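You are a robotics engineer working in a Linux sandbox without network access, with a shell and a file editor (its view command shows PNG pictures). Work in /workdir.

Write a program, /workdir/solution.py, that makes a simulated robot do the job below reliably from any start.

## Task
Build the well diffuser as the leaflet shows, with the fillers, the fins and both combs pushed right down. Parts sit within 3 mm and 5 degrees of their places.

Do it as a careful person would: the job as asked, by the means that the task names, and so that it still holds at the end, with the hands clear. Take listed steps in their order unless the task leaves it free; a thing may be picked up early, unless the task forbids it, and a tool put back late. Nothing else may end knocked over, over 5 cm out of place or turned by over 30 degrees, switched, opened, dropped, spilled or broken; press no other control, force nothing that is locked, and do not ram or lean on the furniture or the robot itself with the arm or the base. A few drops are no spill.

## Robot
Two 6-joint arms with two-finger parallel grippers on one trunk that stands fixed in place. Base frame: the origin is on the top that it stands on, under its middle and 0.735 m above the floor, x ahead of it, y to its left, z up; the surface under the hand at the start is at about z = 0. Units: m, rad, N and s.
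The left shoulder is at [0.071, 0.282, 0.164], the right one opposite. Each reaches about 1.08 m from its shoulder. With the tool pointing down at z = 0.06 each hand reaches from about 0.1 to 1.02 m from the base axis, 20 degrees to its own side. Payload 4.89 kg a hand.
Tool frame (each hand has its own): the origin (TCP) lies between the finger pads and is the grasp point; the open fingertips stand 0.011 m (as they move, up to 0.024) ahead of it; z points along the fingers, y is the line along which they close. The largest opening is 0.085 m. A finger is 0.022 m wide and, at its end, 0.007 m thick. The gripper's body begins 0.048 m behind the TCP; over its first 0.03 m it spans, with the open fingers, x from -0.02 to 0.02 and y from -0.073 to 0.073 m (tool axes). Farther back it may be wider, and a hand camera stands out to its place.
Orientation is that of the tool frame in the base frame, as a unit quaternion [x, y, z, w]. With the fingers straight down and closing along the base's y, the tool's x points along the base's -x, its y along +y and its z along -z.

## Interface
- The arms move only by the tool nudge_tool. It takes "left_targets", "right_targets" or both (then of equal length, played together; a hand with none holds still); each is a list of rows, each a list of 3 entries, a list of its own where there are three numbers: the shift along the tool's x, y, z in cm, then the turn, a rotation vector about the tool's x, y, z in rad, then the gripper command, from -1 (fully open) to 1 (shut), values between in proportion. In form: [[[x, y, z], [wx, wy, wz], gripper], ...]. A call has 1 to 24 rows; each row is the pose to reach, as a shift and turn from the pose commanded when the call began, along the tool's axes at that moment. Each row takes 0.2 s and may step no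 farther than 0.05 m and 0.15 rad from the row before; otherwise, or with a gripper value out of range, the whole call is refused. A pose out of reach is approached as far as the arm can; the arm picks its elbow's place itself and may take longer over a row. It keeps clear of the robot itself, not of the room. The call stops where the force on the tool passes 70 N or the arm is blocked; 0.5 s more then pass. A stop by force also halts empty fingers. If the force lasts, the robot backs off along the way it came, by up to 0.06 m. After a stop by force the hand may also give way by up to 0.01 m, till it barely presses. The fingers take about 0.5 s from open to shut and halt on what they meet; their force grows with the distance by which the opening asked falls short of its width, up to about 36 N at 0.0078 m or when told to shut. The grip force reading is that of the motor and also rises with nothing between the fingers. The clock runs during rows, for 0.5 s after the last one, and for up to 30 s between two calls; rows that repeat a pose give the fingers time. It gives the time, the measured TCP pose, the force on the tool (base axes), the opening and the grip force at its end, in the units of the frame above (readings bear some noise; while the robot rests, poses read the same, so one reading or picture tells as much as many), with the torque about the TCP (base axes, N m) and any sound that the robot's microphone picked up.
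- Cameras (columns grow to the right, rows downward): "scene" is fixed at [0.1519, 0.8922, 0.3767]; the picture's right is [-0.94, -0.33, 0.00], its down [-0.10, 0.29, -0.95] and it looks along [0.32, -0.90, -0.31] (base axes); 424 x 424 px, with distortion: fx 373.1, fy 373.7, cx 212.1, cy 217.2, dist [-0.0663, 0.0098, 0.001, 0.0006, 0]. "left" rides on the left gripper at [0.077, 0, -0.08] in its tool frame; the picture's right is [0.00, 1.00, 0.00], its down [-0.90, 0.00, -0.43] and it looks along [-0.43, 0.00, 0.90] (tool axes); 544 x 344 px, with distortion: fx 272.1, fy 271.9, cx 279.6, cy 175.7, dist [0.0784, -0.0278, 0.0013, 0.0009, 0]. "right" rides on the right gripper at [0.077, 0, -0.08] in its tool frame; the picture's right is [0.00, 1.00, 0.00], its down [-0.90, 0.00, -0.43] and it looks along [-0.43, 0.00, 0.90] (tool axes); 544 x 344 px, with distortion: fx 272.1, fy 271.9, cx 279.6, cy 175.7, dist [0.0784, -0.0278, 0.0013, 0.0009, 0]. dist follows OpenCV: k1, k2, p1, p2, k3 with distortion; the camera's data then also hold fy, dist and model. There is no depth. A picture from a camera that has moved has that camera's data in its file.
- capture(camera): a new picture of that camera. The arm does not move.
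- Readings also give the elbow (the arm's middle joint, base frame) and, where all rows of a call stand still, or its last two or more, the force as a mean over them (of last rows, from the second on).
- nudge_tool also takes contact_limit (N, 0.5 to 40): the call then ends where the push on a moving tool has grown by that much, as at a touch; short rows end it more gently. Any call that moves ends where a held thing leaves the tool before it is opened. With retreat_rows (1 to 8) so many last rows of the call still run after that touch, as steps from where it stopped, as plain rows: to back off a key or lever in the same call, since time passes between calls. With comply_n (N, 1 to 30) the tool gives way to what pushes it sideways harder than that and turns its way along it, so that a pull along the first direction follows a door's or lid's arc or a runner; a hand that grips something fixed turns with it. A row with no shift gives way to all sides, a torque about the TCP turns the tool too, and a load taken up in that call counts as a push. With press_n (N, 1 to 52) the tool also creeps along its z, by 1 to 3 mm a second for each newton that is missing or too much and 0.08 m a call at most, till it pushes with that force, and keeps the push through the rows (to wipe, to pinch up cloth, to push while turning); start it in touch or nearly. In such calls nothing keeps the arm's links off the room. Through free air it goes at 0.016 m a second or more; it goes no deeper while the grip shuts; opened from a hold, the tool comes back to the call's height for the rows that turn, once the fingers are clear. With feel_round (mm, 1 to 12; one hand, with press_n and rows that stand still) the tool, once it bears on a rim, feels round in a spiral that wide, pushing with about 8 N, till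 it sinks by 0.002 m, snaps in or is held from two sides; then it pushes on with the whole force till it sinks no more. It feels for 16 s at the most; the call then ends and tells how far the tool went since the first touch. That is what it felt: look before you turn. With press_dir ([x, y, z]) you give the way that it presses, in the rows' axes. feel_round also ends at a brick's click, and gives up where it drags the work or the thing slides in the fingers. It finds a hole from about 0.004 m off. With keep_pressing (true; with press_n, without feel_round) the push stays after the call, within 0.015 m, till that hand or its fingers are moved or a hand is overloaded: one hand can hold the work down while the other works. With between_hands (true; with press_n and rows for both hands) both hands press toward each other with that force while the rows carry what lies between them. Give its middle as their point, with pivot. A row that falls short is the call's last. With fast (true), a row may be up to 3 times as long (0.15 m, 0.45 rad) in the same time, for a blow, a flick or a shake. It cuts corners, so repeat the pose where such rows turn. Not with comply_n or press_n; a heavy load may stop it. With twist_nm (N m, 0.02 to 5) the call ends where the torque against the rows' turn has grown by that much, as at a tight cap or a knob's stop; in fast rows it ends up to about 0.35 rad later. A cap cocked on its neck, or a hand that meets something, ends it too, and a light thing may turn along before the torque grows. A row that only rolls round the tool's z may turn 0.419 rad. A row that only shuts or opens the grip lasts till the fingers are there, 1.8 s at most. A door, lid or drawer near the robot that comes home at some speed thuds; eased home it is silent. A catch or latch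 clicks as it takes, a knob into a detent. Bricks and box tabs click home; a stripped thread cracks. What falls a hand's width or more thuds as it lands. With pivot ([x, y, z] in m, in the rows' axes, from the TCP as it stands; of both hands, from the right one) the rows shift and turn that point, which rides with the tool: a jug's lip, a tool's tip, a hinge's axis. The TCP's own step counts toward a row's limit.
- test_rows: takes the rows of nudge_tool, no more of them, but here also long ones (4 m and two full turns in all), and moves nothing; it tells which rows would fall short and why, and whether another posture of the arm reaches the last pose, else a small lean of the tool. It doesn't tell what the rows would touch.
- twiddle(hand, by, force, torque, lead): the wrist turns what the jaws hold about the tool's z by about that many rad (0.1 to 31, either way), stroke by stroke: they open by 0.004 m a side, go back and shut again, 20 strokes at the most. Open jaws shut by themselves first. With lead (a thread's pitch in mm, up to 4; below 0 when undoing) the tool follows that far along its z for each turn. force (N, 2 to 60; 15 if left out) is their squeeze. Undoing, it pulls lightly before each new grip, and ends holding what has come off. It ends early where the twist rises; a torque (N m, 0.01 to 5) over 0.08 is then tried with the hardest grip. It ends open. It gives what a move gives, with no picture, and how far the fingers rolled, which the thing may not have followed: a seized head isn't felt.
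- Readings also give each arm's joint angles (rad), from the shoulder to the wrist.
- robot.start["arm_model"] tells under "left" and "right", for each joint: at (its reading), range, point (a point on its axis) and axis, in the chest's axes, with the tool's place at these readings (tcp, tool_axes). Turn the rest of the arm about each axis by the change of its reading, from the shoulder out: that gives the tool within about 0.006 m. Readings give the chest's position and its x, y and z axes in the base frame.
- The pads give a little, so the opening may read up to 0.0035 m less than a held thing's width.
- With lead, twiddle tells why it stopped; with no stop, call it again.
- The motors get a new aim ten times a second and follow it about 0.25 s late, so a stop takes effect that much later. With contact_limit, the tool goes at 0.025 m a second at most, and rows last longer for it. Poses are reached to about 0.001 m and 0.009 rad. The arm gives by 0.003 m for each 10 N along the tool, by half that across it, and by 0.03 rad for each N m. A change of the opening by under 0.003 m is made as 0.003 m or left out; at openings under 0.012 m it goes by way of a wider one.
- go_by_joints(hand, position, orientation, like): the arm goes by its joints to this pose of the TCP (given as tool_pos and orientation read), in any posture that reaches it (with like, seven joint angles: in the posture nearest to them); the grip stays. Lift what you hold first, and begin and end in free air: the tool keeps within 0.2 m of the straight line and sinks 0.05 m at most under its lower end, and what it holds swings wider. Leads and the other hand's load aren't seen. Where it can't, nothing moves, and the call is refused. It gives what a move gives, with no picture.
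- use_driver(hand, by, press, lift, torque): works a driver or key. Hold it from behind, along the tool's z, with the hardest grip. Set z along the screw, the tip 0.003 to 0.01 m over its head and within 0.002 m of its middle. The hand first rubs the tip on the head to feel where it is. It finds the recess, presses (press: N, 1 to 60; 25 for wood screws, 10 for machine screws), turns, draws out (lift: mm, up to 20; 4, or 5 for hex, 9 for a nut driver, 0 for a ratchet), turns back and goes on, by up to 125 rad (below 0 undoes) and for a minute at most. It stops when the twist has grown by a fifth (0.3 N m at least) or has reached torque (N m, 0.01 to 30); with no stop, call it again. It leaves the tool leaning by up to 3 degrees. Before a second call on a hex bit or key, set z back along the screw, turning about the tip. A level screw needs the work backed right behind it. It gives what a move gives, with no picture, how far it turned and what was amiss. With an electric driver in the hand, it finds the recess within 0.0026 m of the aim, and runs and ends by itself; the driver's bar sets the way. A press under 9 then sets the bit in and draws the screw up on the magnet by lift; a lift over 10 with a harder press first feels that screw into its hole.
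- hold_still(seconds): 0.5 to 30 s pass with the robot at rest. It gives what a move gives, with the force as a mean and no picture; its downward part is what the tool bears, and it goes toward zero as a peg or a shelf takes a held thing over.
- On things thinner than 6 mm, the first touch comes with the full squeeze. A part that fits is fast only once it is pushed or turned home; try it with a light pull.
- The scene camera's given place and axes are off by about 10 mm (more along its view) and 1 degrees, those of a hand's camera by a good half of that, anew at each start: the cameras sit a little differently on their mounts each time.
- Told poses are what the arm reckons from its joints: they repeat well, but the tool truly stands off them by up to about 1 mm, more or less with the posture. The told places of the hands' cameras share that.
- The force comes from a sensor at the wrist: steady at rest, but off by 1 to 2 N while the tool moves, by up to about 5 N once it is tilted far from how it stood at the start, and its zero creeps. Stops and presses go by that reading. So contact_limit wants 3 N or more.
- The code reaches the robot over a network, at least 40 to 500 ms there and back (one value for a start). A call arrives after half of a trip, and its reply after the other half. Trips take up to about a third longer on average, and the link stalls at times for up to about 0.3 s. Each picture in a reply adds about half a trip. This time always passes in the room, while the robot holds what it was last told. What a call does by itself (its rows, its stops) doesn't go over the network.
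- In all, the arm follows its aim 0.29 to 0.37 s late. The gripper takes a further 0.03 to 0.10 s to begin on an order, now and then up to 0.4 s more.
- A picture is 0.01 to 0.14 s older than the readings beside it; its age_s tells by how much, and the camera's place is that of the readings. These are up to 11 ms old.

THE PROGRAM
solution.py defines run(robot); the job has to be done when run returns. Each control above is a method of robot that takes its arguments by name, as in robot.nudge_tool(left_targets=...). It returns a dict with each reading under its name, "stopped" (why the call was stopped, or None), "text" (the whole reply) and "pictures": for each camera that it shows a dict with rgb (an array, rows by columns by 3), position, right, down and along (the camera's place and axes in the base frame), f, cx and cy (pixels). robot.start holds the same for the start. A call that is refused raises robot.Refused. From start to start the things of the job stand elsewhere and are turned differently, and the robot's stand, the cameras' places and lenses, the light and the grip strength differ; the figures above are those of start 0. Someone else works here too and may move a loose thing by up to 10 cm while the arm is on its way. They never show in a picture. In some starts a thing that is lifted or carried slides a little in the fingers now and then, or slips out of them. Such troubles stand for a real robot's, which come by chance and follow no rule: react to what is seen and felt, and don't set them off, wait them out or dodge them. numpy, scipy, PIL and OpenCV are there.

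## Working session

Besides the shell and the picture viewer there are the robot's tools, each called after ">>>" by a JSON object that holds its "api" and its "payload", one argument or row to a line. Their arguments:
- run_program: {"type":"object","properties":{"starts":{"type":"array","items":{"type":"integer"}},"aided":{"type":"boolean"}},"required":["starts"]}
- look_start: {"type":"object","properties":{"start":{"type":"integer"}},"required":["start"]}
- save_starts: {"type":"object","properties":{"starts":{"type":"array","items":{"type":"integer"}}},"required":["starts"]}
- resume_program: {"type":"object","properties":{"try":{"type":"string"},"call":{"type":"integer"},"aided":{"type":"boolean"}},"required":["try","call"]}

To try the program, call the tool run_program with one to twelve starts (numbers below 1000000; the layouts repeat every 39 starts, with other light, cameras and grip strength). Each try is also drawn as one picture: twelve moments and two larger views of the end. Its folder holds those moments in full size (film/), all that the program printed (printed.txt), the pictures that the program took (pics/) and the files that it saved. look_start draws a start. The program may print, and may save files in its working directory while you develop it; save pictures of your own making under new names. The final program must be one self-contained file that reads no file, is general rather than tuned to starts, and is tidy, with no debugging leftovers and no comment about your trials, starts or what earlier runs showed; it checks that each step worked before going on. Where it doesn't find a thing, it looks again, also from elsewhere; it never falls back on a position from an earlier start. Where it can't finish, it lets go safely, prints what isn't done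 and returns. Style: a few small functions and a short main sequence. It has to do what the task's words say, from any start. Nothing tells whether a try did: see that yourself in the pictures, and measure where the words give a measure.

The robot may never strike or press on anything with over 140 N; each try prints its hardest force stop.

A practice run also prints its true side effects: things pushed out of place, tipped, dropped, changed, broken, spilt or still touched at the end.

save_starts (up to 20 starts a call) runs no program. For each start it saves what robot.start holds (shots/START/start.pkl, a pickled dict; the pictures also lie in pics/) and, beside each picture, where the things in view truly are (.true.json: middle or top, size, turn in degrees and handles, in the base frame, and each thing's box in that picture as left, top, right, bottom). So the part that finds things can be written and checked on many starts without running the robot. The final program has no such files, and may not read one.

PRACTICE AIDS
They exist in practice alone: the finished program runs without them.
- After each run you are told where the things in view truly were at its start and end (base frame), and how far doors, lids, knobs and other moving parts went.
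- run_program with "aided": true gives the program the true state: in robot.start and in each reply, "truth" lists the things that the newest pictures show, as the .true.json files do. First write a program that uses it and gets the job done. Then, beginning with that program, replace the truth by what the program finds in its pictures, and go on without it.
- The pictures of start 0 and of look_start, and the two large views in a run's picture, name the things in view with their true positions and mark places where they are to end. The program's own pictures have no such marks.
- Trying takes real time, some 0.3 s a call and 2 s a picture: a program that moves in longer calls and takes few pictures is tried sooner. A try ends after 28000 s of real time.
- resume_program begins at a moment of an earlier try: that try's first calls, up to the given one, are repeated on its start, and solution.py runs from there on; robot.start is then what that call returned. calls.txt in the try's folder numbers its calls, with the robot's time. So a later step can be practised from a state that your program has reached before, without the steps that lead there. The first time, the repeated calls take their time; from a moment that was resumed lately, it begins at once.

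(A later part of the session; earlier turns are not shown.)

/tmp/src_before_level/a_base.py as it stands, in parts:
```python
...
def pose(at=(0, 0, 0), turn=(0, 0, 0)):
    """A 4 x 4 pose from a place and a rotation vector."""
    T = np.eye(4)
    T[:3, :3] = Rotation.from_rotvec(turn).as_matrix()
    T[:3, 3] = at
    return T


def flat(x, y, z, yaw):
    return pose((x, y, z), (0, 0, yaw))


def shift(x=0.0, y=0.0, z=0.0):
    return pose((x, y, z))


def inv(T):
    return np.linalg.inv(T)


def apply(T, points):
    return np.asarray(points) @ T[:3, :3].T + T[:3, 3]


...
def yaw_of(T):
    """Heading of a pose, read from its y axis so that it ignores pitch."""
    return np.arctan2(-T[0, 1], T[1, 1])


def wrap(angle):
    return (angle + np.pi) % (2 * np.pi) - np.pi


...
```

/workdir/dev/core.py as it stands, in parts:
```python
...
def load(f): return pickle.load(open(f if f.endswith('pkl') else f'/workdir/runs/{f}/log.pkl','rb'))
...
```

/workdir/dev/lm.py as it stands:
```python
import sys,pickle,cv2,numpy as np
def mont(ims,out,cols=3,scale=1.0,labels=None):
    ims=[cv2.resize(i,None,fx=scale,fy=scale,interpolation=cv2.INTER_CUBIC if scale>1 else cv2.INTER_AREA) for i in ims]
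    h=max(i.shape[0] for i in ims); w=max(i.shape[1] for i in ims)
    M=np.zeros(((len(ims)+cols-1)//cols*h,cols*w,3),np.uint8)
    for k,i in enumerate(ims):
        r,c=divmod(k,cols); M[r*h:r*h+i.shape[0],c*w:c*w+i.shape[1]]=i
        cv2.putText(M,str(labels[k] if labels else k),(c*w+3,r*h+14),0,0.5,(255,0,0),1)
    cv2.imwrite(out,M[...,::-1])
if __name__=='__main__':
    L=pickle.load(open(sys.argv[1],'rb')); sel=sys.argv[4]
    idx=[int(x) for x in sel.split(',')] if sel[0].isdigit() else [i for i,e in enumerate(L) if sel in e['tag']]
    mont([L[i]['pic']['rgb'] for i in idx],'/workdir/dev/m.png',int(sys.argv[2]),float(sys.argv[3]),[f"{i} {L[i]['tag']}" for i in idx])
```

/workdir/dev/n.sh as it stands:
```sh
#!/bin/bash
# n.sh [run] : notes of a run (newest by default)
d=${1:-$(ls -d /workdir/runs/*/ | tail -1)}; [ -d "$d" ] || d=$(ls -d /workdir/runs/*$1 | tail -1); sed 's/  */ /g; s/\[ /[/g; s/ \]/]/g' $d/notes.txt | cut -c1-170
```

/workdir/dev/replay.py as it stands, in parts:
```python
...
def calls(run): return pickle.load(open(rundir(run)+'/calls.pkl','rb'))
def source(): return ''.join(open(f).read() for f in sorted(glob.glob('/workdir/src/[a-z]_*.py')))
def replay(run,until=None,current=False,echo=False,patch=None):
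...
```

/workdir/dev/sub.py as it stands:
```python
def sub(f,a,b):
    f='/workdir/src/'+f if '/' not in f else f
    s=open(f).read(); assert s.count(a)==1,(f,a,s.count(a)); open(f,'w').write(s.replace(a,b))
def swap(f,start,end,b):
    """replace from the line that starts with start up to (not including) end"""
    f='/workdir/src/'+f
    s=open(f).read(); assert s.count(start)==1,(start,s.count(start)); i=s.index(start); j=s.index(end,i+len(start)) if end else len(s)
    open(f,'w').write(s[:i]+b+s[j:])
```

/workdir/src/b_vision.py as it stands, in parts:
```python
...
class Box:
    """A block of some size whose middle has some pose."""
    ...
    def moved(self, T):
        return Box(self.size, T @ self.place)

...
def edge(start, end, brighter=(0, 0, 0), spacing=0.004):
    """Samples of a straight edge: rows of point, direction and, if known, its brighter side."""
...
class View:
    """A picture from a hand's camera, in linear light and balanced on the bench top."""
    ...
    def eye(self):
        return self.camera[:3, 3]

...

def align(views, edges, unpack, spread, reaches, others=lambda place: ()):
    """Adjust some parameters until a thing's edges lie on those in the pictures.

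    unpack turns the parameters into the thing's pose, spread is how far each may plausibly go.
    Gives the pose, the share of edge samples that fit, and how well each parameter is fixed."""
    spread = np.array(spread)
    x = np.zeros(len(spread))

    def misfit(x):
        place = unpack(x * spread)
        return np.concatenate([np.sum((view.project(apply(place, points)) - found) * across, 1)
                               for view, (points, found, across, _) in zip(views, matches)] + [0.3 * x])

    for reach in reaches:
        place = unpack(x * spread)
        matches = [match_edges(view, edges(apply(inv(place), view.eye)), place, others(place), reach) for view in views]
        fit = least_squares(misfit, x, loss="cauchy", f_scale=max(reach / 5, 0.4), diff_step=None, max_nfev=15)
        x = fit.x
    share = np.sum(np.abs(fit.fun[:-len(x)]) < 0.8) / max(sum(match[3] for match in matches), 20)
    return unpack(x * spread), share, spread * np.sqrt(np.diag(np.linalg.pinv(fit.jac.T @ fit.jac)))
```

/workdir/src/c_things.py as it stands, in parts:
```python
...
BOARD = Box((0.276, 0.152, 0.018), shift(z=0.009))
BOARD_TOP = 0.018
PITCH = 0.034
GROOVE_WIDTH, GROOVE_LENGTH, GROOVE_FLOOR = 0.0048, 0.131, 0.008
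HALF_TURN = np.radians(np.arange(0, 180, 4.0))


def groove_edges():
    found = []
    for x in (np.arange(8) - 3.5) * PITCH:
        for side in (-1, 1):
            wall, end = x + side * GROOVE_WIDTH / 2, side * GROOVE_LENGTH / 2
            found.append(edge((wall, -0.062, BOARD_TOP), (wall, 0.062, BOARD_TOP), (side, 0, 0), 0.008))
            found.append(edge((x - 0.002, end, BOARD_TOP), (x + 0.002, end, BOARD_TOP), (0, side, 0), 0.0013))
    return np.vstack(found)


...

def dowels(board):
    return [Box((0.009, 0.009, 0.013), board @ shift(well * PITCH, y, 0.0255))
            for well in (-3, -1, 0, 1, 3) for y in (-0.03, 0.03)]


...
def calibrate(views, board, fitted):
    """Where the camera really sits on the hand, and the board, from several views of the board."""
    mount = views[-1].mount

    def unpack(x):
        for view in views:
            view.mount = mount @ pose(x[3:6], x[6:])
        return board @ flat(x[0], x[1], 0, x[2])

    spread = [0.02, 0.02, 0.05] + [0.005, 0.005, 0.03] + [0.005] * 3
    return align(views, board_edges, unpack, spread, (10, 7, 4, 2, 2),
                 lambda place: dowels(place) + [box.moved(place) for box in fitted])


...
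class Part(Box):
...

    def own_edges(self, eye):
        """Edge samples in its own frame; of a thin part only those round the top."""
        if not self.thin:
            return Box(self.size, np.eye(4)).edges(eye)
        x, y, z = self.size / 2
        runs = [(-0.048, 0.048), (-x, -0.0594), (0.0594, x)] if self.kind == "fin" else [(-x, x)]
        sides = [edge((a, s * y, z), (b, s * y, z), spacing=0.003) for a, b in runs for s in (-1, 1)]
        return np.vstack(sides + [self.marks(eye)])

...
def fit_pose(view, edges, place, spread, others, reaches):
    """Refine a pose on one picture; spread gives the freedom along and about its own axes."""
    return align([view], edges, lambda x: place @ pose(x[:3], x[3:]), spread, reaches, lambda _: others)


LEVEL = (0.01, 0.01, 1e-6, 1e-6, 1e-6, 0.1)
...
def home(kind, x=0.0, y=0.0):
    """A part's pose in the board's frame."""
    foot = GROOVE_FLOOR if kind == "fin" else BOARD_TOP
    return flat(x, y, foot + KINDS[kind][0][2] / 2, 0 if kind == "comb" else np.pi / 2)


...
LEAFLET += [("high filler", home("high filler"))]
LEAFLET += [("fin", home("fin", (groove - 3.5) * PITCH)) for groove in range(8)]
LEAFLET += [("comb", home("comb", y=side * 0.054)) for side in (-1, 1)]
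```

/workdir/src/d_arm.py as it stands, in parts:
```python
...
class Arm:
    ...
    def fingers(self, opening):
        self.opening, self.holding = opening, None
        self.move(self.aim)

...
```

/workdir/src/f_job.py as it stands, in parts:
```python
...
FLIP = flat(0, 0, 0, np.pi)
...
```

>>> {"api": "run_program", "payload": {
  "starts": [0,1,2,3,6,8],
  "aided": true
}}

```text
start 0: the program ran to its end; ended at 910 s after 505 calls; force stops 0; side effects: none; picture: runs/027_start0/film.png
truly, at the start (base frame, m): grooved backboard middle [0.314, -0.067, 0.016], turned -178.0 degrees; low well filler middle [0.164, -0.188, 0.012], turned -96.0 degrees; low well filler middle [0.228, -0.257, 0.012], turned -88.0 degrees; middling well filler middle [0.218, -0.32, 0.018], turned -100.0 degrees; middling well filler middle [0.405, -0.218, 0.018], turned -109.0 degrees; high well filler middle [0.393, -0.31, 0.024], turned -109.0 degrees; plywood fin middle [0.34, 0.425, 0.045], turned 13.0 degrees; plywood fin middle [0.347, 0.397, 0.045], turned 13.0 degrees; plywood fin middle [0.353, 0.37, 0.045], turned 13.0 degrees; plywood fin middle [0.359, 0.343, 0.045], turned 13.0 degrees; plywood fin middle [0.366, 0.316, 0.045], turned 13.0 degrees; plywood fin middle [0.372, 0.288, 0.045], turned 13.0 degrees; plywood fin middle [0.379, 0.261, 0.045], turned 13.0 degrees; plywood fin middle [0.385, 0.234, 0.045], turned 13.0 degrees; walnut comb middle [0.378, -0.399, 0.04], turned 10.0 degrees; walnut comb middle [0.384, -0.435, 0.04], turned 10.0 degrees
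truly, at the end (base frame, m): grooved backboard middle [0.315, -0.069, 0.016], turned -177.0 degrees; low well filler middle [0.416, -0.065, 0.03], turned 3.0 degrees; middling well filler middle [0.349, -0.067, 0.036], turned 3.0 degrees; middling well filler middle [0.28, -0.071, 0.036], turned 3.0 degrees; high well filler middle [0.314, -0.069, 0.042], turned 3.0 degrees; plywood fin middle [0.433, -0.063, 0.045], turned -87.0 degrees; plywood fin middle [0.399, -0.065, 0.045], turned -87.0 degrees; plywood fin middle [0.366, -0.066, 0.045], turned -88.0 degrees; plywood fin middle [0.332, -0.068, 0.045], turned -87.0 degrees; plywood fin middle [0.298, -0.07, 0.045], turned -87.0 degrees; plywood fin middle [0.264, -0.071, 0.045], turned -87.0 degrees; plywood fin middle [0.23, -0.073, 0.045], turned -87.0 degrees; plywood fin middle [0.196, -0.074, 0.045], turned -87.0 degrees; walnut comb middle [0.317, -0.123, 0.05], turned 3.0 degrees; walnut comb middle [0.312, -0.015, 0.05], turned 3.0 degrees; maple sample middle [0.289, -0.794, 0.008], turned -102.0 degrees

start 1: the program ran to its end; ended at 479 s after 302 calls; force stops 0; side effects: well fin4 is still touched; picture: runs/027_start1/film.png
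truly, at the start (base frame, m): grooved backboard middle [0.351, 0.08, 0.016], turned -79.0 degrees; low well filler middle [0.158, 0.006, 0.012], turned -37.0 degrees; low well filler middle [0.104, -0.106, 0.012], turned -120.0 degrees; middling well filler middle [0.188, -0.215, 0.018], turned -91.0 degrees; middling well filler middle [0.409, -0.137, 0.018], turned 81.0 degrees; high well filler middle [0.462, -0.214, 0.024], turned -74.0 degrees; plywood fin middle [0.331, 0.491, 0.045], turned -25.0 degrees; plywood fin middle [0.319, 0.466, 0.045], turned -25.0 degrees; plywood fin middle [0.308, 0.44, 0.045], turned -25.0 degrees; plywood fin middle [0.296, 0.415, 0.045], turned -25.0 degrees; plywood fin middle [0.284, 0.389, 0.045], turned -25.0 degrees; plywood fin middle [0.272, 0.364, 0.045], turned -25.0 degrees; plywood fin middle [0.26, 0.339, 0.045], turned -25.0 degrees; plywood fin middle [0.249, 0.313, 0.045], turned -25.0 degrees; walnut comb middle [0.387, -0.31, 0.04], turned -10.0 degrees; walnut comb middle [0.381, -0.346, 0.04], turned -10.0 degrees
truly, at the end (base frame, m): grooved backboard middle [0.349, 0.08, 0.016], turned -79.0 degrees; low well filler middle [0.368, -0.02, 0.03], turned 100.0 degrees; low well filler middle [0.33, 0.18, 0.03], turned -79.0 degrees; middling well filler middle [0.342, 0.113, 0.036], turned -79.0 degrees; middling well filler middle [0.355, 0.047, 0.036], turned 101.0 degrees; high well filler middle [0.349, 0.08, 0.042], turned -79.0 degrees; plywood fin middle [0.331, 0.491, 0.045], turned -25.0 degrees; plywood fin middle [0.319, 0.466, 0.045], turned -25.0 degrees; plywood fin middle [0.308, 0.44, 0.045], turned -25.0 degrees; plywood fin middle [0.342, 0.106, 0.352], turned 10.0 degrees;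 plywood fin middle [0.351, 0.063, 0.045], turned 11.0 degrees; plywood fin middle [0.358, 0.03, 0.045], turned 10.0 degrees; plywood fin middle [0.365, -0.003, 0.045], turned 11.0 degrees; plywood fin middle [0.371, -0.037, 0.045], turned -169.0 degrees; walnut comb middle [0.387, -0.31, 0.04], turned -10.0 degrees; walnut comb middle [0.381, -0.346, 0.04], turned -10.0 degrees
Not finished: the board is lost from sight

start 2: the program ran to its end; ended at 72 s after 47 calls; force stops 0; side effects: none; picture: runs/027_start2/film.png
truly, at the start (base frame, m): grooved backboard middle [0.25, 0.112, 0.016], turned -179.0 degrees; low well filler middle [0.132, -0.062, 0.012], turned 156.0 degrees; low well filler middle [0.105, -0.174, 0.012], turned -119.0 degrees; middling well filler middle [0.253, -0.093, 0.018], turned 10.0 degrees; high well filler middle [0.357, -0.216, 0.024], turned -92.0 degrees; plywood fin middle [0.261, 0.452, 0.045], turned -24.0 degrees; plywood fin middle [0.25, 0.426, 0.045], turned -24.0 degrees; plywood fin middle [0.239, 0.401, 0.045], turned -24.0 degrees; plywood fin middle [0.227, 0.375, 0.045], turned -24.0 degrees; plywood fin middle [0.216, 0.35, 0.045], turned -24.0 degrees; plywood fin middle [0.205, 0.324, 0.045], turned -24.0 degrees; plywood fin middle [0.194, 0.298, 0.045], turned -24.0 degrees; plywood fin middle [0.182, 0.273, 0.045], turned -24.0 degrees; walnut comb middle [0.342, -0.321, 0.04], turned -3.0 degrees; walnut comb middle [0.341, -0.357, 0.04], turned -3.0 degrees; leaflet middle [0.556, 0.0, 0.133], turned -99.0 degrees
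truly, at the end (base frame, m): grooved backboard middle [0.25, 0.112, 0.016], turned -179.0 degrees; low well filler middle [0.132, -0.062, 0.012], turned 156.0 degrees; low well filler middle [0.105, -0.174, 0.012], turned -119.0 degrees; middling well filler middle [0.082, -0.272, 0.018], turned -69.0 degrees; middling well filler middle [0.253, -0.093, 0.018], turned 10.0 degrees; high well filler middle [0.357, -0.216, 0.024], turned -92.0 degrees; plywood fin middle [0.261, 0.452, 0.045], turned -24.0 degrees; plywood fin middle [0.25, 0.426, 0.045], turned -24.0 degrees; plywood fin middle [0.239, 0.401, 0.045], turned -24.0 degrees; plywood fin middle [0.227, 0.375, 0.045], turned -24.0 degrees; plywood fin middle [0.216, 0.35, 0.045], turned -24.0 degrees; plywood fin middle [0.205, 0.324, 0.045], turned -24.0 degrees; plywood fin middle [0.194, 0.298, 0.045], turned -24.0 degrees; plywood fin middle [0.182, 0.273, 0.045], turned -24.0 degrees; leaflet middle [0.453, -0.995, 0.133], turned -97.0 degrees; slotted fin holder middle [0.222, 0.362, 0.013], turned -114.0 degrees
Not finished: the left arm cannot make room

start 3: the program ran to its end; ended at 889 s after 471 calls; force stops 0; side effects: well comb1 is still touched; picture: runs/027_start3/film.png
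truly, at the start (base frame, m): grooved backboard middle [0.188, 0.1, 0.016], turned -94.0 degrees; low well filler middle [0.202, -0.091, 0.012], turned -90.0 degrees; low well filler middle [0.175, -0.158, 0.012], turned -89.0 degrees; middling well filler middle [0.176, -0.212, 0.018], turned -95.0 degrees; middling well filler middle [0.344, -0.061, 0.018], turned 67.0 degrees; high well filler middle [0.395, -0.215, 0.024], turned 76.0 degrees; plywood fin middle [0.252, 0.533, 0.045], turned 11.0 degrees; plywood fin middle [0.258, 0.505, 0.045], turned 11.0 degrees; plywood fin middle [0.263, 0.478, 0.045], turned 11.0 degrees; plywood fin middle [0.268, 0.45, 0.045], turned 11.0 degrees; plywood fin middle [0.274, 0.423, 0.045], turned 11.0 degrees; plywood fin middle [0.279, 0.395, 0.045], turned 11.0 degrees; plywood fin middle [0.284, 0.368, 0.045], turned 11.0 degrees; plywood fin middle [0.29, 0.34, 0.045], turned 11.0 degrees; walnut comb middle [0.353, -0.328, 0.04], turned -30.0 degrees; walnut comb middle [0.335, -0.359, 0.04], turned -30.0 degrees
truly, at the end (base frame, m): grooved backboard middle [0.187, 0.099, 0.016], turned -94.0 degrees; low well filler middle [0.195, 0.201, 0.03], turned -94.0 degrees; low well filler middle [0.18, -0.003, 0.03], turned -94.0 degrees; middling well filler middle [0.189, 0.133, 0.036], turned -94.0 degrees; middling well filler middle [0.184, 0.065, 0.036], turned 86.0 degrees; high well filler middle [0.187, 0.099, 0.042], turned 86.0 degrees; plywood fin middle [0.196, 0.218, 0.045], turned -4.0 degrees; plywood fin middle [0.193, 0.184, 0.045], turned -4.0 degrees; plywood fin middle [0.191, 0.15, 0.045], turned 176.0 degrees; plywood fin middle [0.189, 0.116, 0.045], turned 176.0 degrees; plywood fin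 middle [0.186, 0.082, 0.045], turned 176.0 degrees; plywood fin middle [0.184, 0.048, 0.045], turned 176.0 degrees; plywood fin middle [0.181, 0.014, 0.045], turned 176.0 degrees; plywood fin middle [0.178, -0.02, 0.045], turned -4.0 degrees; walnut comb middle [0.255, 0.053, 0.365], turned 84.0 degrees; walnut comb middle [0.335, -0.36, 0.04], turned -30.0 degrees
Not finished: the board does not stay in sight

start 6: the program ran to its end; ended at 884 s after 496 calls; force stops 0; side effects: none; picture: runs/027_start6/film.png
truly, at the start (base frame, m): grooved backboard middle [0.311, 0.119, 0.016], turned -162.0 degrees; low well filler middle [0.352, -0.052, 0.012], turned -88.0 degrees; low well filler middle [0.312, -0.153, 0.012], turned -123.0 degrees; middling well filler middle [0.165, -0.131, 0.018], turned -114.0 degrees; middling well filler middle [0.432, -0.134, 0.018], turned -121.0 degrees; high well filler middle [0.57, -0.135, 0.024], turned -109.0 degrees; plywood fin middle [0.28, 0.496, 0.045], turned 25.0 degrees; plywood fin middle [0.292, 0.471, 0.045], turned 25.0 degrees; plywood fin middle [0.304, 0.445, 0.045], turned 25.0 degrees; plywood fin middle [0.315, 0.42, 0.045], turned 25.0 degrees; plywood fin middle [0.327, 0.394, 0.045], turned 25.0 degrees; plywood fin middle [0.339, 0.369, 0.045], turned 25.0 degrees; plywood fin middle [0.35, 0.343, 0.045], turned 25.0 degrees; plywood fin middle [0.362, 0.318, 0.045], turned 25.0 degrees; walnut comb middle [0.347, -0.315, 0.04], turned -23.0 degrees; walnut comb middle [0.333, -0.348, 0.04], turned -23.0 degrees
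truly, at the end (base frame, m): grooved backboard middle [0.312, 0.116, 0.016], turned -162.0 degrees; low well filler middle [0.215, 0.085, 0.03], turned 18.0 degrees; low well filler middle [0.409, 0.147, 0.03], turned 18.0 degrees; middling well filler middle [0.344, 0.126, 0.036], turned 18.0 degrees; middling well filler middle [0.28, 0.106, 0.036], turned 18.0 degrees; high well filler middle [0.312, 0.116, 0.042], turned 18.0 degrees; plywood fin middle [0.425, 0.153, 0.045], turned -72.0 degrees; plywood fin middle [0.393, 0.142, 0.045], turned -72.0 degrees; plywood fin middle [0.361, 0.132, 0.045], turned -72.0 degrees; plywood fin middle [0.328, 0.122, 0.045], turned -72.0 degrees; plywood fin middle [0.296, 0.111, 0.045], turned -72.0 degrees; plywood fin middle [0.263, 0.101, 0.045], turned -72.0 degrees; plywood fin middle [0.231, 0.091, 0.045], turned -72.0 degrees; plywood fin middle [0.199, 0.08, 0.045], turned -72.0 degrees; walnut comb middle [0.329, 0.065, 0.05], turned 18.0 degrees; walnut comb middle [0.296, 0.168, 0.05], turned 18.0 degrees

start 8: the program ran to its end; ended at 741 s after 646 calls; force stops 0; side effects: well comb1 is still touched; picture: runs/027_start8/film.png
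truly, at the start (base frame, m): grooved backboard middle [0.296, 0.033, 0.016], turned 171.0 degrees; low well filler middle [0.131, -0.132, 0.012], turned 106.0 degrees; middling well filler middle [0.112, -0.287, 0.018], turned -102.0 degrees; middling well filler middle [0.406, -0.141, 0.018], turned 133.0 degrees; high well filler middle [0.402, -0.286, 0.024], turned -108.0 degrees; plywood fin middle [0.32, 0.413, 0.045], turned -14.0 degrees; plywood fin middle [0.314, 0.385, 0.045], turned -14.0 degrees; plywood fin middle [0.307, 0.358, 0.045], turned -14.0 degrees; plywood fin middle [0.3, 0.331, 0.045], turned -14.0 degrees; plywood fin middle [0.294, 0.304, 0.045], turned -14.0 degrees; plywood fin middle [0.287, 0.277, 0.045], turned -14.0 degrees; plywood fin middle [0.281, 0.249, 0.045], turned -14.0 degrees; plywood fin middle [0.274, 0.222, 0.045], turned -14.0 degrees; walnut comb middle [0.324, -0.378, 0.04], turned 3.0 degrees; walnut comb middle [0.325, -0.414, 0.04], turned 3.0 degrees; leaflet middle [0.594, 0.012, 0.133], turned -94.0 degrees
truly, at the end (base frame, m): grooved backboard middle [0.296, 0.035, 0.016], turned 171.0 degrees; low well filler middle [0.397, 0.019, 0.03], turned 171.0 degrees; low well filler middle [0.195, 0.051, 0.03], turned -9.0 degrees; middling well filler middle [0.262, 0.04, 0.036], turned 171.0 degrees; middling well filler middle [0.33, 0.029, 0.036], turned 171.0 degrees; high well filler middle [0.296, 0.035, 0.042], turned -9.0 degrees; plywood fin middle [0.178, 0.053, 0.045], turned -99.0 degrees; plywood fin middle [0.212, 0.048, 0.045], turned -99.0 degrees; plywood fin middle [0.245, 0.043, 0.045], turned -99.0 degrees; plywood fin middle [0.279, 0.037, 0.045], turned -99.0 degrees; plywood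 fin middle [0.313, 0.033, 0.045], turned -99.0 degrees; plywood fin middle [0.346, 0.027, 0.045], turned -99.0 degrees; plywood fin middle [0.38, 0.021, 0.045], turned -99.0 degrees; plywood fin middle [0.413, 0.016, 0.045], turned -99.0 degrees; walnut comb middle [0.279, 0.106, 0.263], turned 172.0 degrees; walnut comb middle [0.325, -0.414, 0.04], turned 3.0 degrees
Not finished: the board does not stay in sight
```

```bash
cd /workdir; dev/n.sh 027_start0 | tail -42; for s in 1 3 8; do echo; dev/n.sh 027_start$s | tail -14; done; for s in 0 1 3 6 8; do dev/n.sh 027_start$s | grep leans | tail -3 | tr '\n' ' '; echo; done
```

```text
[417] leans []
[417] board 0.777 [0.3 0.1 2.3] [0.07 -0.735] -4.94
[417] check [40 40 40 34 30] [0 0 0 6 10]
[422] == comb right at [0.381 -0.4] grip [-0.068 0. 0.036] 1.22e-16
[425] part comb 0.725 0.896 [0.2 0.1 1.2] [-2.9 -0.] 14.4
[430] gripped 0.0059
[434] board 0.815 [0.2 0.5 3.7] [-0.13 0.856] -0.718
[434] true in hand [-0.007 0.111 0.423] tilt 0
[438] push 12 -> [-0.2 0.1 0.] [-0.1 -0.6 0.5]
[438] rested [-1.6 -0.5 0.4] [-0. -2. -5.9] [-0.2 0.1 0.]
[439] board 0.786 [0.1 0.6 3.5] [-0.117 0.216] 1.66
[439] true in hand [-1.3 0. -0.] tilt 0
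[439] held 0.903 change [-1.4 -0.1 0.] -1.61e-06
[445] lowered False off [-0.436 -0.161 0.413] [0.3 0.2 0.4]
[447] push 11 -> [0.9 0.4 0.6] [-1. -0.2 -0.1]
[447] pushed None off [-0.736 -0.361 -0.487] [0.9 0.4 0.6]
[450] leans []
[450] board 0.84 [0.2 0.2 2.1] [-0.148 -0.298] -2.54
[450] check [40 40 40 40 40] [0 0 0 0 0]
[455] push 14.6 -> [0.6 0.3 1.2] [0.3 -0.5 0.4]
[461] push 15 -> [-0.2 0.1 3.7] [0.1 -0.5 0.3]
[462] comb ends [0.204 -0.096]
[464] == comb right at [0.387 -0.435] grip [-0.068 0. 0.036] 1.22e-16
[467] part comb 0.695 0.868 [0.3 0.1 1.1] [-2.3 0.] 14.8
[471] gripped 0.0059
[475] board 0.766 [0.2 0.9 5.4] [0.292 0.011] -1.42
[475] true in hand [0.169 -0.445 -0.172] tilt 0
[479] push 11.6 -> [0.3 0.3 1.1] [0.1 0. 0.1]
[479] rested [0.683 -0.289 0.035] [3.9 -0.1 -2.2] [0.3 0.3 1.1]
[480] board 0.691 [0.2 0.6 4.] [-0.4 1.2] 7.66
[480] board 0.652 [0.1 0.5 3.5] [-4.4 0.3] 1.48
[480] true in hand [0.207 -0.481 -0.003] tilt 0
[480] held 0.903 change [0.726 -0.018 -0.] -1.95e-06
[485] lowered False off [-0.386 0.267 0.6] [0.3 0.2 0.2]
[487] push 11 -> [0.3 0.4 1.] [0.1 -0.1 0.]
[487] pushed None off [0.014 0.567 -0.4] [0.3 0.4 1.]
[490] leans []
[490] board 0.825 [0.3 0.3 3.7] [0.032 0.243] 0.0825
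[490] check [40 40 40 40 40] [0 0 0 0 0]
[495] push 14.6 -> [0.3 0.2 1.7] [0.1 -0.5 0.3]
[501] push 15 -> [0. -0.5 1.8] [0. -0.1 0.2]
[502] comb ends [0.286 0.286]

[285] == fin left at [0.295 0.415] grip [0.016 -0. 0.047] -1.22e-16
[288] part fin 0.688 0.926 [0.2 0.1 4.3] [-0.752 -0.353] 3.28
[294] gripped 0.0039
[298] board 0.688 [0.1 0.2 1.7] [-0.04 0.04] 0.282
[298] board 0.692 [0.1 0.2 1.7] [-0.045 0.027] 0.348
[300] board outline 0.452
[300] board outline 0.445
[300] board outline 0.392
[302] board outline 0.286
[302] board outline 0.632
[302] board sighted 0.632 0.32 [0.297 0.425]
[302] board outline 0.322
[302] board outline 0.427
[302] board outline 0.332

[462] board sighted 0.589 0.315 [0.184 0.064]
[462] board outline 0.237
[462] board outline 0.256
[462] board outline 0.191
[464] board outline 0.706
[464] board sighted 0.706 0.58 [0.186 0.094]
[467] board 0.47 [0.4 1.4 11.] [-0.1 4.9] 36.6
[467] board 0.477 [0.3 0.9 7.7] [-0.2 9.3] 36.3
[469] board outline 0.661
[469] board sighted 0.661 0.401 [0.183 0.069]
[469] board outline 0.206
[469] board outline 0.222
[471] board outline 0.763
[471] board sighted 0.763 0.562 [0.185 0.092]

[634] board outline 0.704
[634] board sighted 0.704 0.734 [0.296 0.031]
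[636] board 0.568 [0.2 0.8 6.3] [1. 4.4] -16.2
[636] board 0.561 [0.2 0.9 5.9] [1. 6.5] -18.6
[638] board outline 0.643
[638] board sighted 0.643 0.731 [0.304 0.031]
[640] board 0.385 [0.9 0.6 8.1] [-3.8 2.5] 0.115
[640] board 0.457 [0.2 0.8 5.6] [8.1 7.4] -16.2
[642] board outline 0.649
[642] board sighted 0.649 0.854 [0.304 0.03]
[644] board 0.516 [0.4 0.6 7.6] [-3. 2.4] 1.58
[644] board 0.457 [0.2 0.7 5.4] [8.3 6.6] -18.2
[646] board outline 0.709
[646] board sighted 0.709 0.699 [0.298 0.031]
[417] leans [] [450] leans [] [490] leans [] 
[221] leans [] [251] leans [] [283] leans [] 
[375] leans [] [407] leans [] [436] leans [] 
[394] leans [] [442] leans [] [481] leans [] 
[552] leans [2] [581] leans [2] [611] leans [] 
```

```bash
cd /workdir/dev; dev=1; ./n.sh 027_start3 | grep -A8 '== comb' | head -12; ./n.sh 027_start8 | grep -A8 '== comb' | head -12; python3 - <<'E'
from replay import *
import cv2
ims=[];L=[]
for run,idx in (('027_start1',[298,300,302]),('027_start3',[453,455,464]),('027_start8',[636,638,640])):
    C=calls(run)[1]
    for i in idx:
        while C[i-1][0]!='capture': i+=1
        ims.append(list(C[i-1][2]['pictures'].values())[0]['rgb']); L.append(f'{run[-1]}:{i}')
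mont(ims,'m.png',3,1,L)
E
```

```text
[441] == comb right at [0.353 -0.328] grip [0.068 -0. 0.036] -1.22e-16
[444] part comb 0.68 0.786 [0.3 0.1 1.4] [0.543 0.665] 1.85
[450] gripped 0.0061
[454] board 0.569 [0.2 0.7 4.9] [-1.9 0.9] 3
[454] board 0.713 [0.2 0.5 5.8] [-4.1 0.8] -3.4
[456] board 0.554 [0.3 1. 7.1] [-1. 4.8] 17
[456] board 0.538 [0.3 1. 7.5] [-1. 4.9] 16.8
[458] board outline 0.651
[458] board sighted 0.651 0.504 [0.183 0.062]
[618] == comb right at [0.326 -0.377] grip [0.068 -0. 0.036] -1.22e-16
[621] part comb 0.699 0.904 [0.2 0.1 1.5] [-1.9 -1.1] 12.7
[627] gripped 0.0061
[632] board 0.671 [0.2 0.6 5.5] [-0.3 2.8] -0.375
[632] board 0.688 [0.2 0.6 5.6] [-0.2 2.7] 0.557
[634] board outline 0.704
[634] board sighted 0.704 0.734 [0.296 0.031]
[636] board 0.568 [0.2 0.8 6.3] [1. 4.4] -16.2
[636] board 0.561 [0.2 0.9 5.9] [1. 6.5] -18.6
```

View /workdir/dev/m.png

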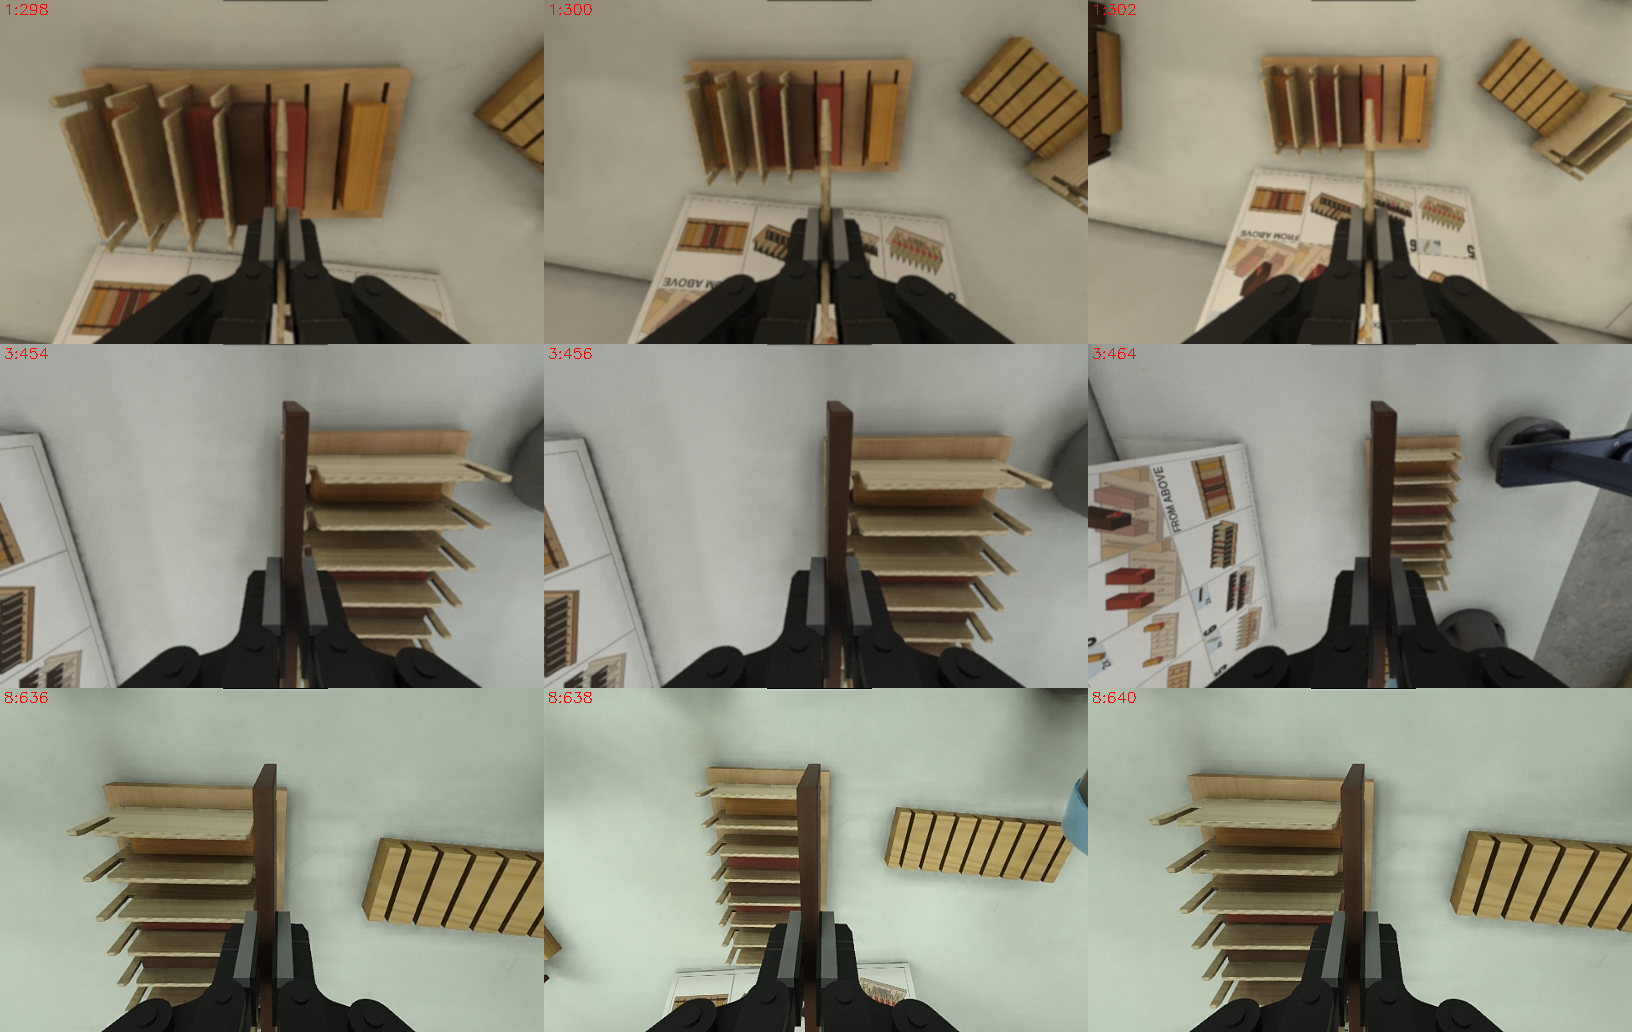

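```bash
cd /workdir/dev; cat > sb.py <<'E'
"""collect the pictures on which the board was sighted"""
from replay import *
import sys
def collect(run):
    got=[]
    def patch(ns):
        f=ns['Bench'].sight_board
        def g(b,view,hidden=()):
            r=C[view.call-1][2]
            got.append(dict(run=run,call=view.call,pic=list(r['pictures'].values())[0],mount=view.mount,width=2*abs(ns['apply'](ns['inv'](view.tool),view.fingers[0].place[:3,3])[1])-0.015,
               board=b.board,fitted=[(p.kind,p.place) for p in b.fitted],hidden=[(p.kind,p.place) for p in hidden],truth=r.get('truth')))
            return f(b,view,hidden)
        ns['Bench'].sight_board=g
    C=calls(run)[1]; replay(run,patch=patch); return got
D=[]
for r in sys.argv[1:]: D+=collect(r)
pickle.dump(D,open('sb.pkl','wb')); print(len(D))
E
python3 sb.py 027_start0 027_start1 027_start3 027_start6 027_start8 023_start4 023_start9
python3 - <<'E'
from sub import *
swap('c_things.py','def groove_edges(','def dowels(','''def groove_edges(x):
    found = []
    for side in (-1, 1):
        wall, end = x + side * GROOVE_WIDTH / 2, side * GROOVE_LENGTH / 2
        found.append(edge((wall, -0.062, BOARD_TOP), (wall, 0.062, BOARD_TOP), (side, 0, 0), 0.008))
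        found.append(edge((x - 0.002, end, BOARD_TOP), (x + 0.002, end, BOARD_TOP), (0, side, 0), 0.0013))
    return np.vstack(found)


def assembly_model(fitted):
    """The edges of the board with some parts in it as seen from an eye, and what may hide them when it lies at a pose."""
    plates = [part for part in fitted if part.thin]
    grooves = [groove_edges(x) for x in GROOVES if not any(abs(part.place[0, 3] - x) < 0.001 for part in plates)]
    cores = [Box(part.size - 0.0005, part.place) for part in fitted] + dowels(np.eye(4))

    def edges(eye):
        found = [BOARD.edges(eye), *grooves]
        for part in plates:
            samples = part.edges(eye)
            found.append(samples[~part.in_notch(apply(inv(part.place), samples[:, :3]))])
        found = np.vstack(found)
        return found[found[:, 2] > BOARD_TOP - 1e-6]

    return edges, lambda place: [box.moved(place) for box in cores]


''')
sub('c_things.py','HALF_TURN =','GROOVES = (np.arange(8) - 3.5) * PITCH\nHALF_TURN =')
sub('c_things.py','''    return align(views, board_edges, unpack, spread, (10, 7, 4, 2, 2),
                 lambda place: dowels(place) + [box.moved(place) for box in fitted])
''','''    return align(views, *assembly_model(fitted), unpack, spread, (10, 7, 4, 2, 2))


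def fit_board(view, board, fitted, hidden, spread, reaches):
    edges, cores = assembly_model(fitted)
    return align([view], edges, lambda place: [*cores(place), *hidden], lambda x: board @ pose(x[:3], x[3:]), spread, reaches)
''')
sub('b_vision.py','def align(views, edges, unpack, spread, reaches, others=lambda place: ()):','def align(views, edges, others, unpack, spread, reaches):')
sub('c_things.py','return align([view], edges, lambda x: place @ pose(x[:3], x[3:]), spread, reaches, lambda _: others)','return align([view], edges, lambda _: others, lambda x: place @ pose(x[:3], x[3:]), spread, reaches)')
sub('c_things.py','''    def own_edges(self''','''    def in_notch(self, points):
        """Which of some points, given in its own frame, lie where the wood is cut away."""
        x, z = points[..., 0], points[..., 2]
        if self.kind == "fin":
            return (np.abs(np.abs(x) - 0.054) < 0.0045) & (z > 0.005)
        if self.kind == "comb":
            return (np.abs(x % PITCH - PITCH / 2) < 0.0035) & (z < 0)
        return np.zeros(x.shape, bool)

    def own_edges(self''')
sub('c_things.py','home("fin", (groove - 3.5) * PITCH)) for groove in range(8)]','home("fin", x)) for x in GROOVES]')
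E
cat > t12.py <<'E'
from replay import *
import cv2
N={}; exec(source(),N); N['note']=lambda *a:None; globals().update({k:v for k,v in N.items() if k[0]!='_' and k not in('run','calls')})
D=pickle.load(open('sb.pkl','rb'))
def get(d):
    v=View(d['pic'],d['mount'],d['width']); v.rgb=d['pic']['rgb']; return v,[Part(*p) for p in d['fitted']],[Part(*p) for p in d['hidden']]
def true_board(d):
    T=d['truth']; b=[t for t in T if 'backboard' in t['name']][0]; B=flat(*b['centre'][:2],0,np.radians(b['yaw']))
    if abs(wrap(yaw_of(B)-yaw_of(d['board'])))>2: B=B@FLIP
    P=[];Q=[]
    for t in T:
        q=apply(inv(B),t['centre'])
        if abs(q[1])<0.004 and abs(q[0])<0.125 and q[2]<0.046 and t['tilt']==0: P.append(round(q[0]/0.017)*0.017); Q.append(q[:2])
    P=np.array(P);Q=np.array(Q)
    if len(P)<4: return B
    k,c=np.polyfit(P,Q[:,1],1); return B@flat((Q[:,0]-P).mean(),c,0,k)
if __name__=='__main__':
  for d in D:
    n=len(d['fitted'])
    if n<int(sys.argv[1]): continue
    v,F,H=get(d); B=true_board(d); out=[]
    for st in (flat(0.002,0.002,0,0.01),flat(-0.002,-0.002,0,-0.01)):
        b,share,loose=fit_board(v,B@st,F,H,LEVEL,(4,2,2)); e=inv(B)@b; out.append('%.2f %s %5.1f'%(share,(e[:2,3]*1e3).round(1),yaw_of(e)*1e3))
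    print(d['run'][-1],d['call'],n,' | '.join(out),(loose[[0,1,5]]*1e3).round(1))
E
python3 t12.py 11
```

```text
Not finished: the board is lost from sight
Not finished: the board does not stay in sight
Not finished: the board does not stay in sight
Not finished: no comb was found
Not finished: a comb does not go in
247
0 371 11 0.69 [ 0.3 -0.6]  -5.7 | 0.71 [ 0.3 -0.7]  -5.6 [0.1 0.1 1.1]
0 375 11 0.52 [0.  0.2]   4.3 | 0.68 [ 0.  -0.4]  -5.6 [0.1 0.1 1.4]
0 388 11 0.68 [ 0.6 -0.5]  -3.5 | 0.72 [ 0.6 -0.6]  -3.7 [0.1 0.1 1. ]
0 402 12 0.65 [ 0.3 -0. ]  -3.0 | 0.69 [ 0.3 -0.2]  -3.5 [0.1 0.1 1. ]
0 406 12 0.62 [0.4 1. ]  -0.6 | 0.45 [-3.6 -1. ] -16.4 [0.1 0.1 1.8]
0 417 12 0.72 [ 0.1 -0.7]  -4.0 | 0.75 [ 0.1 -0.8]  -3.5 [0.1 0.1 1.4]
0 434 13 0.88 [ 0.8 -0.3]  -3.0 | 0.86 [ 0.8 -0.3]  -3.1 [0.1 0.2 1.8]
0 439 13 0.80 [0.7 0.6]   0.9 | 0.47 [-3.3 -1.5] -10.3 [0.1 0.4 3. ]
0 450 13 0.87 [ 0.5 -0. ]  -1.3 | 0.87 [ 0.5 -0. ]  -1.4 [0.1 0.1 1.1]
0 475 14 0.84 [ 0.7 -0.2]  -1.0 | 0.85 [ 0.7 -0.1]  -0.8 [0.1 0.2 1.7]
0 480 14 0.81 [ 0.5 -0.2]   0.7 | 0.54 [-3.6 -0.1]   0.2 [0.1 0.3 2.7]
0 490 14 0.87 [0.7 0.2]  -1.0 | 0.87 [0.7 0.2]  -1.0 [0.1 0.1 1.1]
3 390 11 0.79 [-0.1 -0.8]   0.0 | 0.79 [-0.1 -0.8]   0.1 [0.1 0.1 1.1]
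3 394 11 0.60 [0.2 1.6]   1.8 | 0.80 [ 0.2 -0.7]  -0.2 [0.1 0.1 1.3]
3 407 11 0.77 [-0.3 -0.9]  -1.3 | 0.77 [-0.3 -0.9]  -1.1 [0.1 0.1 1.1]
3 419 12 0.79 [-0.1 -0.6]  -0.2 | 0.79 [-0.1 -0.6]  -0.2 [0.1 0.1 1. ]
3 423 12 0.53 [0.1 0.8]   5.6 | 0.80 [-0.1 -0.7]  -2.5 [0.1 0.1 1.2]
3 436 12 0.80 [-0.4 -0.9]  -1.5 | 0.80 [-0.4 -1. ]  -1.4 [0.1 0.1 1. ]
3 454 13 0.42 [2.1 2.1]  11.4 | 0.77 [-1.6 -0.1]   1.9 [0.1 0.2 2. ]
3 456 13 0.37 [2.1 2.7]   5.3 | 0.80 [-1.8 -0.3]   2.7 [0.1 0.2 1.9]
3 460 13 0.43 [2.5 4.5]   4.9 | 0.83 [-1.5 -0.1]   4.0 [0.1 0.2 2.6]
3 467 13 0.41 [2.3 1.2]  14.9 | 0.82 [-1.6 -0.4]   4.3 [0.1 0.2 2. ]
6 351 11 0.79 [ 0.4 -0.4]  -0.1 | 0.79 [ 0.4 -0.4]  -0.2 [0.1 0.1 1. ]
6 355 11 0.61 [0.6 0.3]   2.7 | 0.49 [-3.3 -0.7]  -5.5 [0.1 0.1 1.8]
6 366 11 0.76 [ 0.5 -0.2]  -1.1 | 0.76 [ 0.5 -0.2]  -1.0 [0.1 0.1 1. ]
6 378 12 0.76 [ 0.7 -0.2]  -0.8 | 0.50 [-3.  -0.8]   0.8 [0.1 0.1 1.5]
6 382 12 0.57 [0.5 0.9]   2.9 | 0.51 [-3.4 -0.7]  -7.5 [0.1 0.1 1.6]
6 394 12 0.75 [ 0.2 -0.3]  -2.0 | 0.75 [ 0.2 -0.3]  -2.0 [0.1 0.1 1. ]
6 411 13 0.87 [ 0.6 -0.3]   1.3 | 0.86 [ 0.6 -0.3]   1.3 [0.1 0.1 1.4]
6 417 13 0.80 [ 0.5 -0.5]   2.9 | 0.81 [ 0.5 -0.5]   3.1 [0.1 0.2 1.9]
6 424 13 0.81 [ 0.5 -0.7]   1.3 | 0.82 [ 0.5 -0.7]   1.2 [0.1 0.2 1.5]
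6 426 13 0.87 [ 0.5 -0.4]   1.2 | 0.88 [ 0.5 -0.4]   1.2 [0.1 0.2 1.4]
6 431 13 0.77 [ 0.4 -0.2]   3.8 | 0.58 [-3.6 -0.3]   5.2 [0.1 0.4 3.1]
6 442 13 0.89 [ 0.4 -0.4]   0.5 | 0.89 [ 0.4 -0.4]   0.5 [0.1 0.1 1.1]
6 468 14 0.86 [ 0.5 -0.7]   2.6 | 0.87 [ 0.5 -0.7]   2.3 [0.1 0.1 1.7]
6 473 14 0.67 [0.9 0.6]  -1.4 | 0.50 [-2.9 -0.8]  -0.6 [0.1 0.5 3.4]
6 481 14 0.90 [ 0.8 -0.5]   0.9 | 0.90 [ 0.8 -0.5]   0.9 [0.1 0.1 1. ]
8 567 11 0.76 [-0.  -0.1]   3.7 | 0.77 [-0.  -0.2]   3.6 [0.1 0.1 1.1]
8 571 11 0.65 [-0.3 -0. ]   5.9 | 0.70 [-0.3 -2.3]   3.0 [0.1 0.1 1.5]
8 581 11 0.73 [-0.  -0.4]   7.0 | 0.72 [-0.  -0.5]   6.9 [0.1 0.1 1. ]
8 596 12 0.78 [-0.3 -0.2]   8.2 | 0.66 [-0.3 -0.6]   5.4 [0.1 0.1 1.4]
8 600 12 0.48 [-0.1  0.5]  22.0 | 0.58 [-0.  -1.6]   3.0 [0.1 0.2 1.9]
8 611 12 0.82 [-0.1 -0.4]   5.4 | 0.81 [-0.1 -0.5]   4.7 [0.1 0.1 1.2]
8 632 13 0.90 [ 0.  -0.2]   3.1 | 0.90 [ 0.  -0.2]   2.8 [0.1 0.2 2.1]
8 636 13 0.90 [-0.  -0.3]   2.3 | 0.90 [-0.  -0.3]   2.3 [0.1 0.2 2. ]
8 640 13 0.93 [-0.1 -0.3]   2.9 | 0.92 [-0.1 -0.3]   3.0 [0.1 0.2 1.9]
8 644 13 0.91 [-0.2 -0.2]   2.6 | 0.90 [-0.2 -0.2]   2.5 [0.1 0.2 2. ]
4 430 11 0.75 [-0.5  0.1]  -7.5 | 0.75 [-0.5  0.1]  -7.4 [0.1 0.1 1. ]
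4 441 11 0.77 [-0.5  0.3]  -6.7 | 0.76 [-0.5  0.3]  -6.7 [0.1 0.1 1.2]
4 455 12 0.72 [-0.6  0.3]  -6.6 | 0.73 [-0.6  0.2]  -6.3 [0.1 0.1 1. ]
4 465 12 0.72 [-0.6  0.1]  -2.8 | 0.72 [-0.6  0.1]  -2.9 [0.1 0.1 1.1]
4 483 13 0.73 [0.3 0.5]  -3.3 | 0.72 [0.3 0.5]  -3.1 [0.1 0.1 1.4]
4 490 13 0.88 [0.4 0.6]  -4.1 | 0.88 [0.4 0.6]  -4.2 [0.1 0.1 1.1]
9 354 11 0.75 [-0.4  0.1]  -8.5 | 0.75 [-0.4  0.1]  -8.8 [0.1 0.1 1.2]
9 364 11 0.75 [-0.5  0. ]  -2.6 | 0.75 [-0.5  0. ]  -2.6 [0.1 0.1 1.2]
9 379 12 0.74 [-0.6  0.2]  -5.4 | 0.74 [-0.6  0.2]  -5.4 [0.1 0.1 1.3]
9 388 12 0.76 [-0.6 -0.2]  -6.3 | 0.78 [-0.6 -0.3]  -5.5 [0.1 0.1 1.4]
9 409 13 0.80 [-0.6 -0.1]  -3.9 | 0.80 [-0.6 -0.1]  -3.9 [0.1 0.1 1.3]
9 416 13 0.83 [-0.1  0.5]  -2.8 | 0.82 [-0.1  0.5]  -2.8 [0.1 0.1 1.2]
9 425 13 0.88 [-0.4  0.3]  -2.1 | 0.88 [-0.4  0.3]  -2.2 [0.1 0.1 1.1]
9 444 14 0.63 [3.4 0.5]  -1.2 | 0.83 [-0.3  0.5]   0.4 [0.1 0.1 1.2]
9 453 14 0.79 [0.7 0. ]   2.5 | 0.79 [0.7 0. ]   2.4 [0.1 0.1 1.2]
9 463 14 0.73 [0.6 0.6]  -0.7 | 0.73 [0.6 0.6]  -0.5 [0.1 0.1 1.4]
9 473 14 0.71 [0.4 0.5]   3.3 | 0.71 [0.4 0.5]   3.4 [0.1 0.1 1.5]
```

```bash
cd /workdir/dev; cat > t13.py <<'E'
from t12 import *
import time
rng=np.random.default_rng(0)
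def multi(v,B,F,H):
    best=(B,0,0)
    for x,y in ((0,0),(-0.004,0),(0.004,0),(0,-0.003),(0,0.003)):
        f=fit_board(v,B@shift(x,y),F,H,LEVEL,(4,2,2))
        if f[1]>best[1]: best=f
        if best[1]>0.8: break
    return best
R=[];t0=time.time()
for d in D[::2]:
    v,F,H=get(d); B=true_board(d)
    b,s,l=multi(v,B@flat(*rng.normal(0,0.0015,2),0,rng.normal(0,0.005)),F,H); e=inv(B)@b
    far=[multi(v,B@flat(*xy,0,0),F,H)[1] for xy in ((0,0.02),(0.034,0),(0.015,0),(0,-0.05))]
    R.append((len(F),s,*(e[:2,3]*1e3),*far))
R=np.array(R); print(time.time()-t0)
for n in range(15):
    r=R[R[:,0]==n]; print(n,len(r),'share',np.sort(r[:,1])[:4],'err',np.abs(r[:,2:4]).max(0),'far',r[:,4:].max(0))
E
python3 t13.py
```

```text
190.7267360687256
0 7 share [0.96 0.97 0.99 0.99] err [1.14 0.75] far [0.72 0.97 0.46 0.68]
1 7 share [0.95 0.97 0.97 0.97] err [1.37 1.38] far [0.95 0.8  0.4  0.73]
2 7 share [0.92 0.96 0.97 0.97] err [1.02 1.09] far [0.73 0.8  0.42 0.6 ]
3 7 share [0.91 0.94 0.94 0.95] err [1.02 0.83] far [0.68 0.65 0.4  0.56]
4 7 share [0.91 0.91 0.92 0.96] err [1.12 0.53] far [0.57 0.58 0.45 0.54]
5 10 share [0.76 0.77 0.79 0.8 ] err [0.85 1.39] far [0.49 0.66 0.54 0.42]
6 10 share [0.65 0.66 0.74 0.77] err [0.75 1.39] far [0.51 0.65 0.49 0.42]
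7 10 share [0.64 0.66 0.73 0.73] err [0.9  1.11] far [0.45 0.6  0.47 0.42]
8 10 share [0.58 0.64 0.7  0.75] err [0.51 0.98] far [0.54 0.69 0.42 0.48]
9 9 share [0.69 0.73 0.74 0.75] err [0.76 0.85] far [0.51 0.69 0.38 0.47]
10 8 share [0.64 0.71 0.74 0.75] err [0.85 0.99] far [0.55 0.69 0.41 0.46]
11 8 share [0.6  0.72 0.72 0.74] err [0.58 1.62] far [0.58 0.71 0.43 0.51]
12 8 share [0.61 0.72 0.75 0.75] err [0.66 0.97] far [0.59 0.73 0.41 0.46]
13 12 share [0.8  0.8  0.81 0.81] err [1.78 0.64] far [0.57 0.85 0.47 0.42]
14 4 share [0.71 0.77 0.79 0.81] err [0.9 0.7] far [0.55 0.79 0.54 0.46]
```

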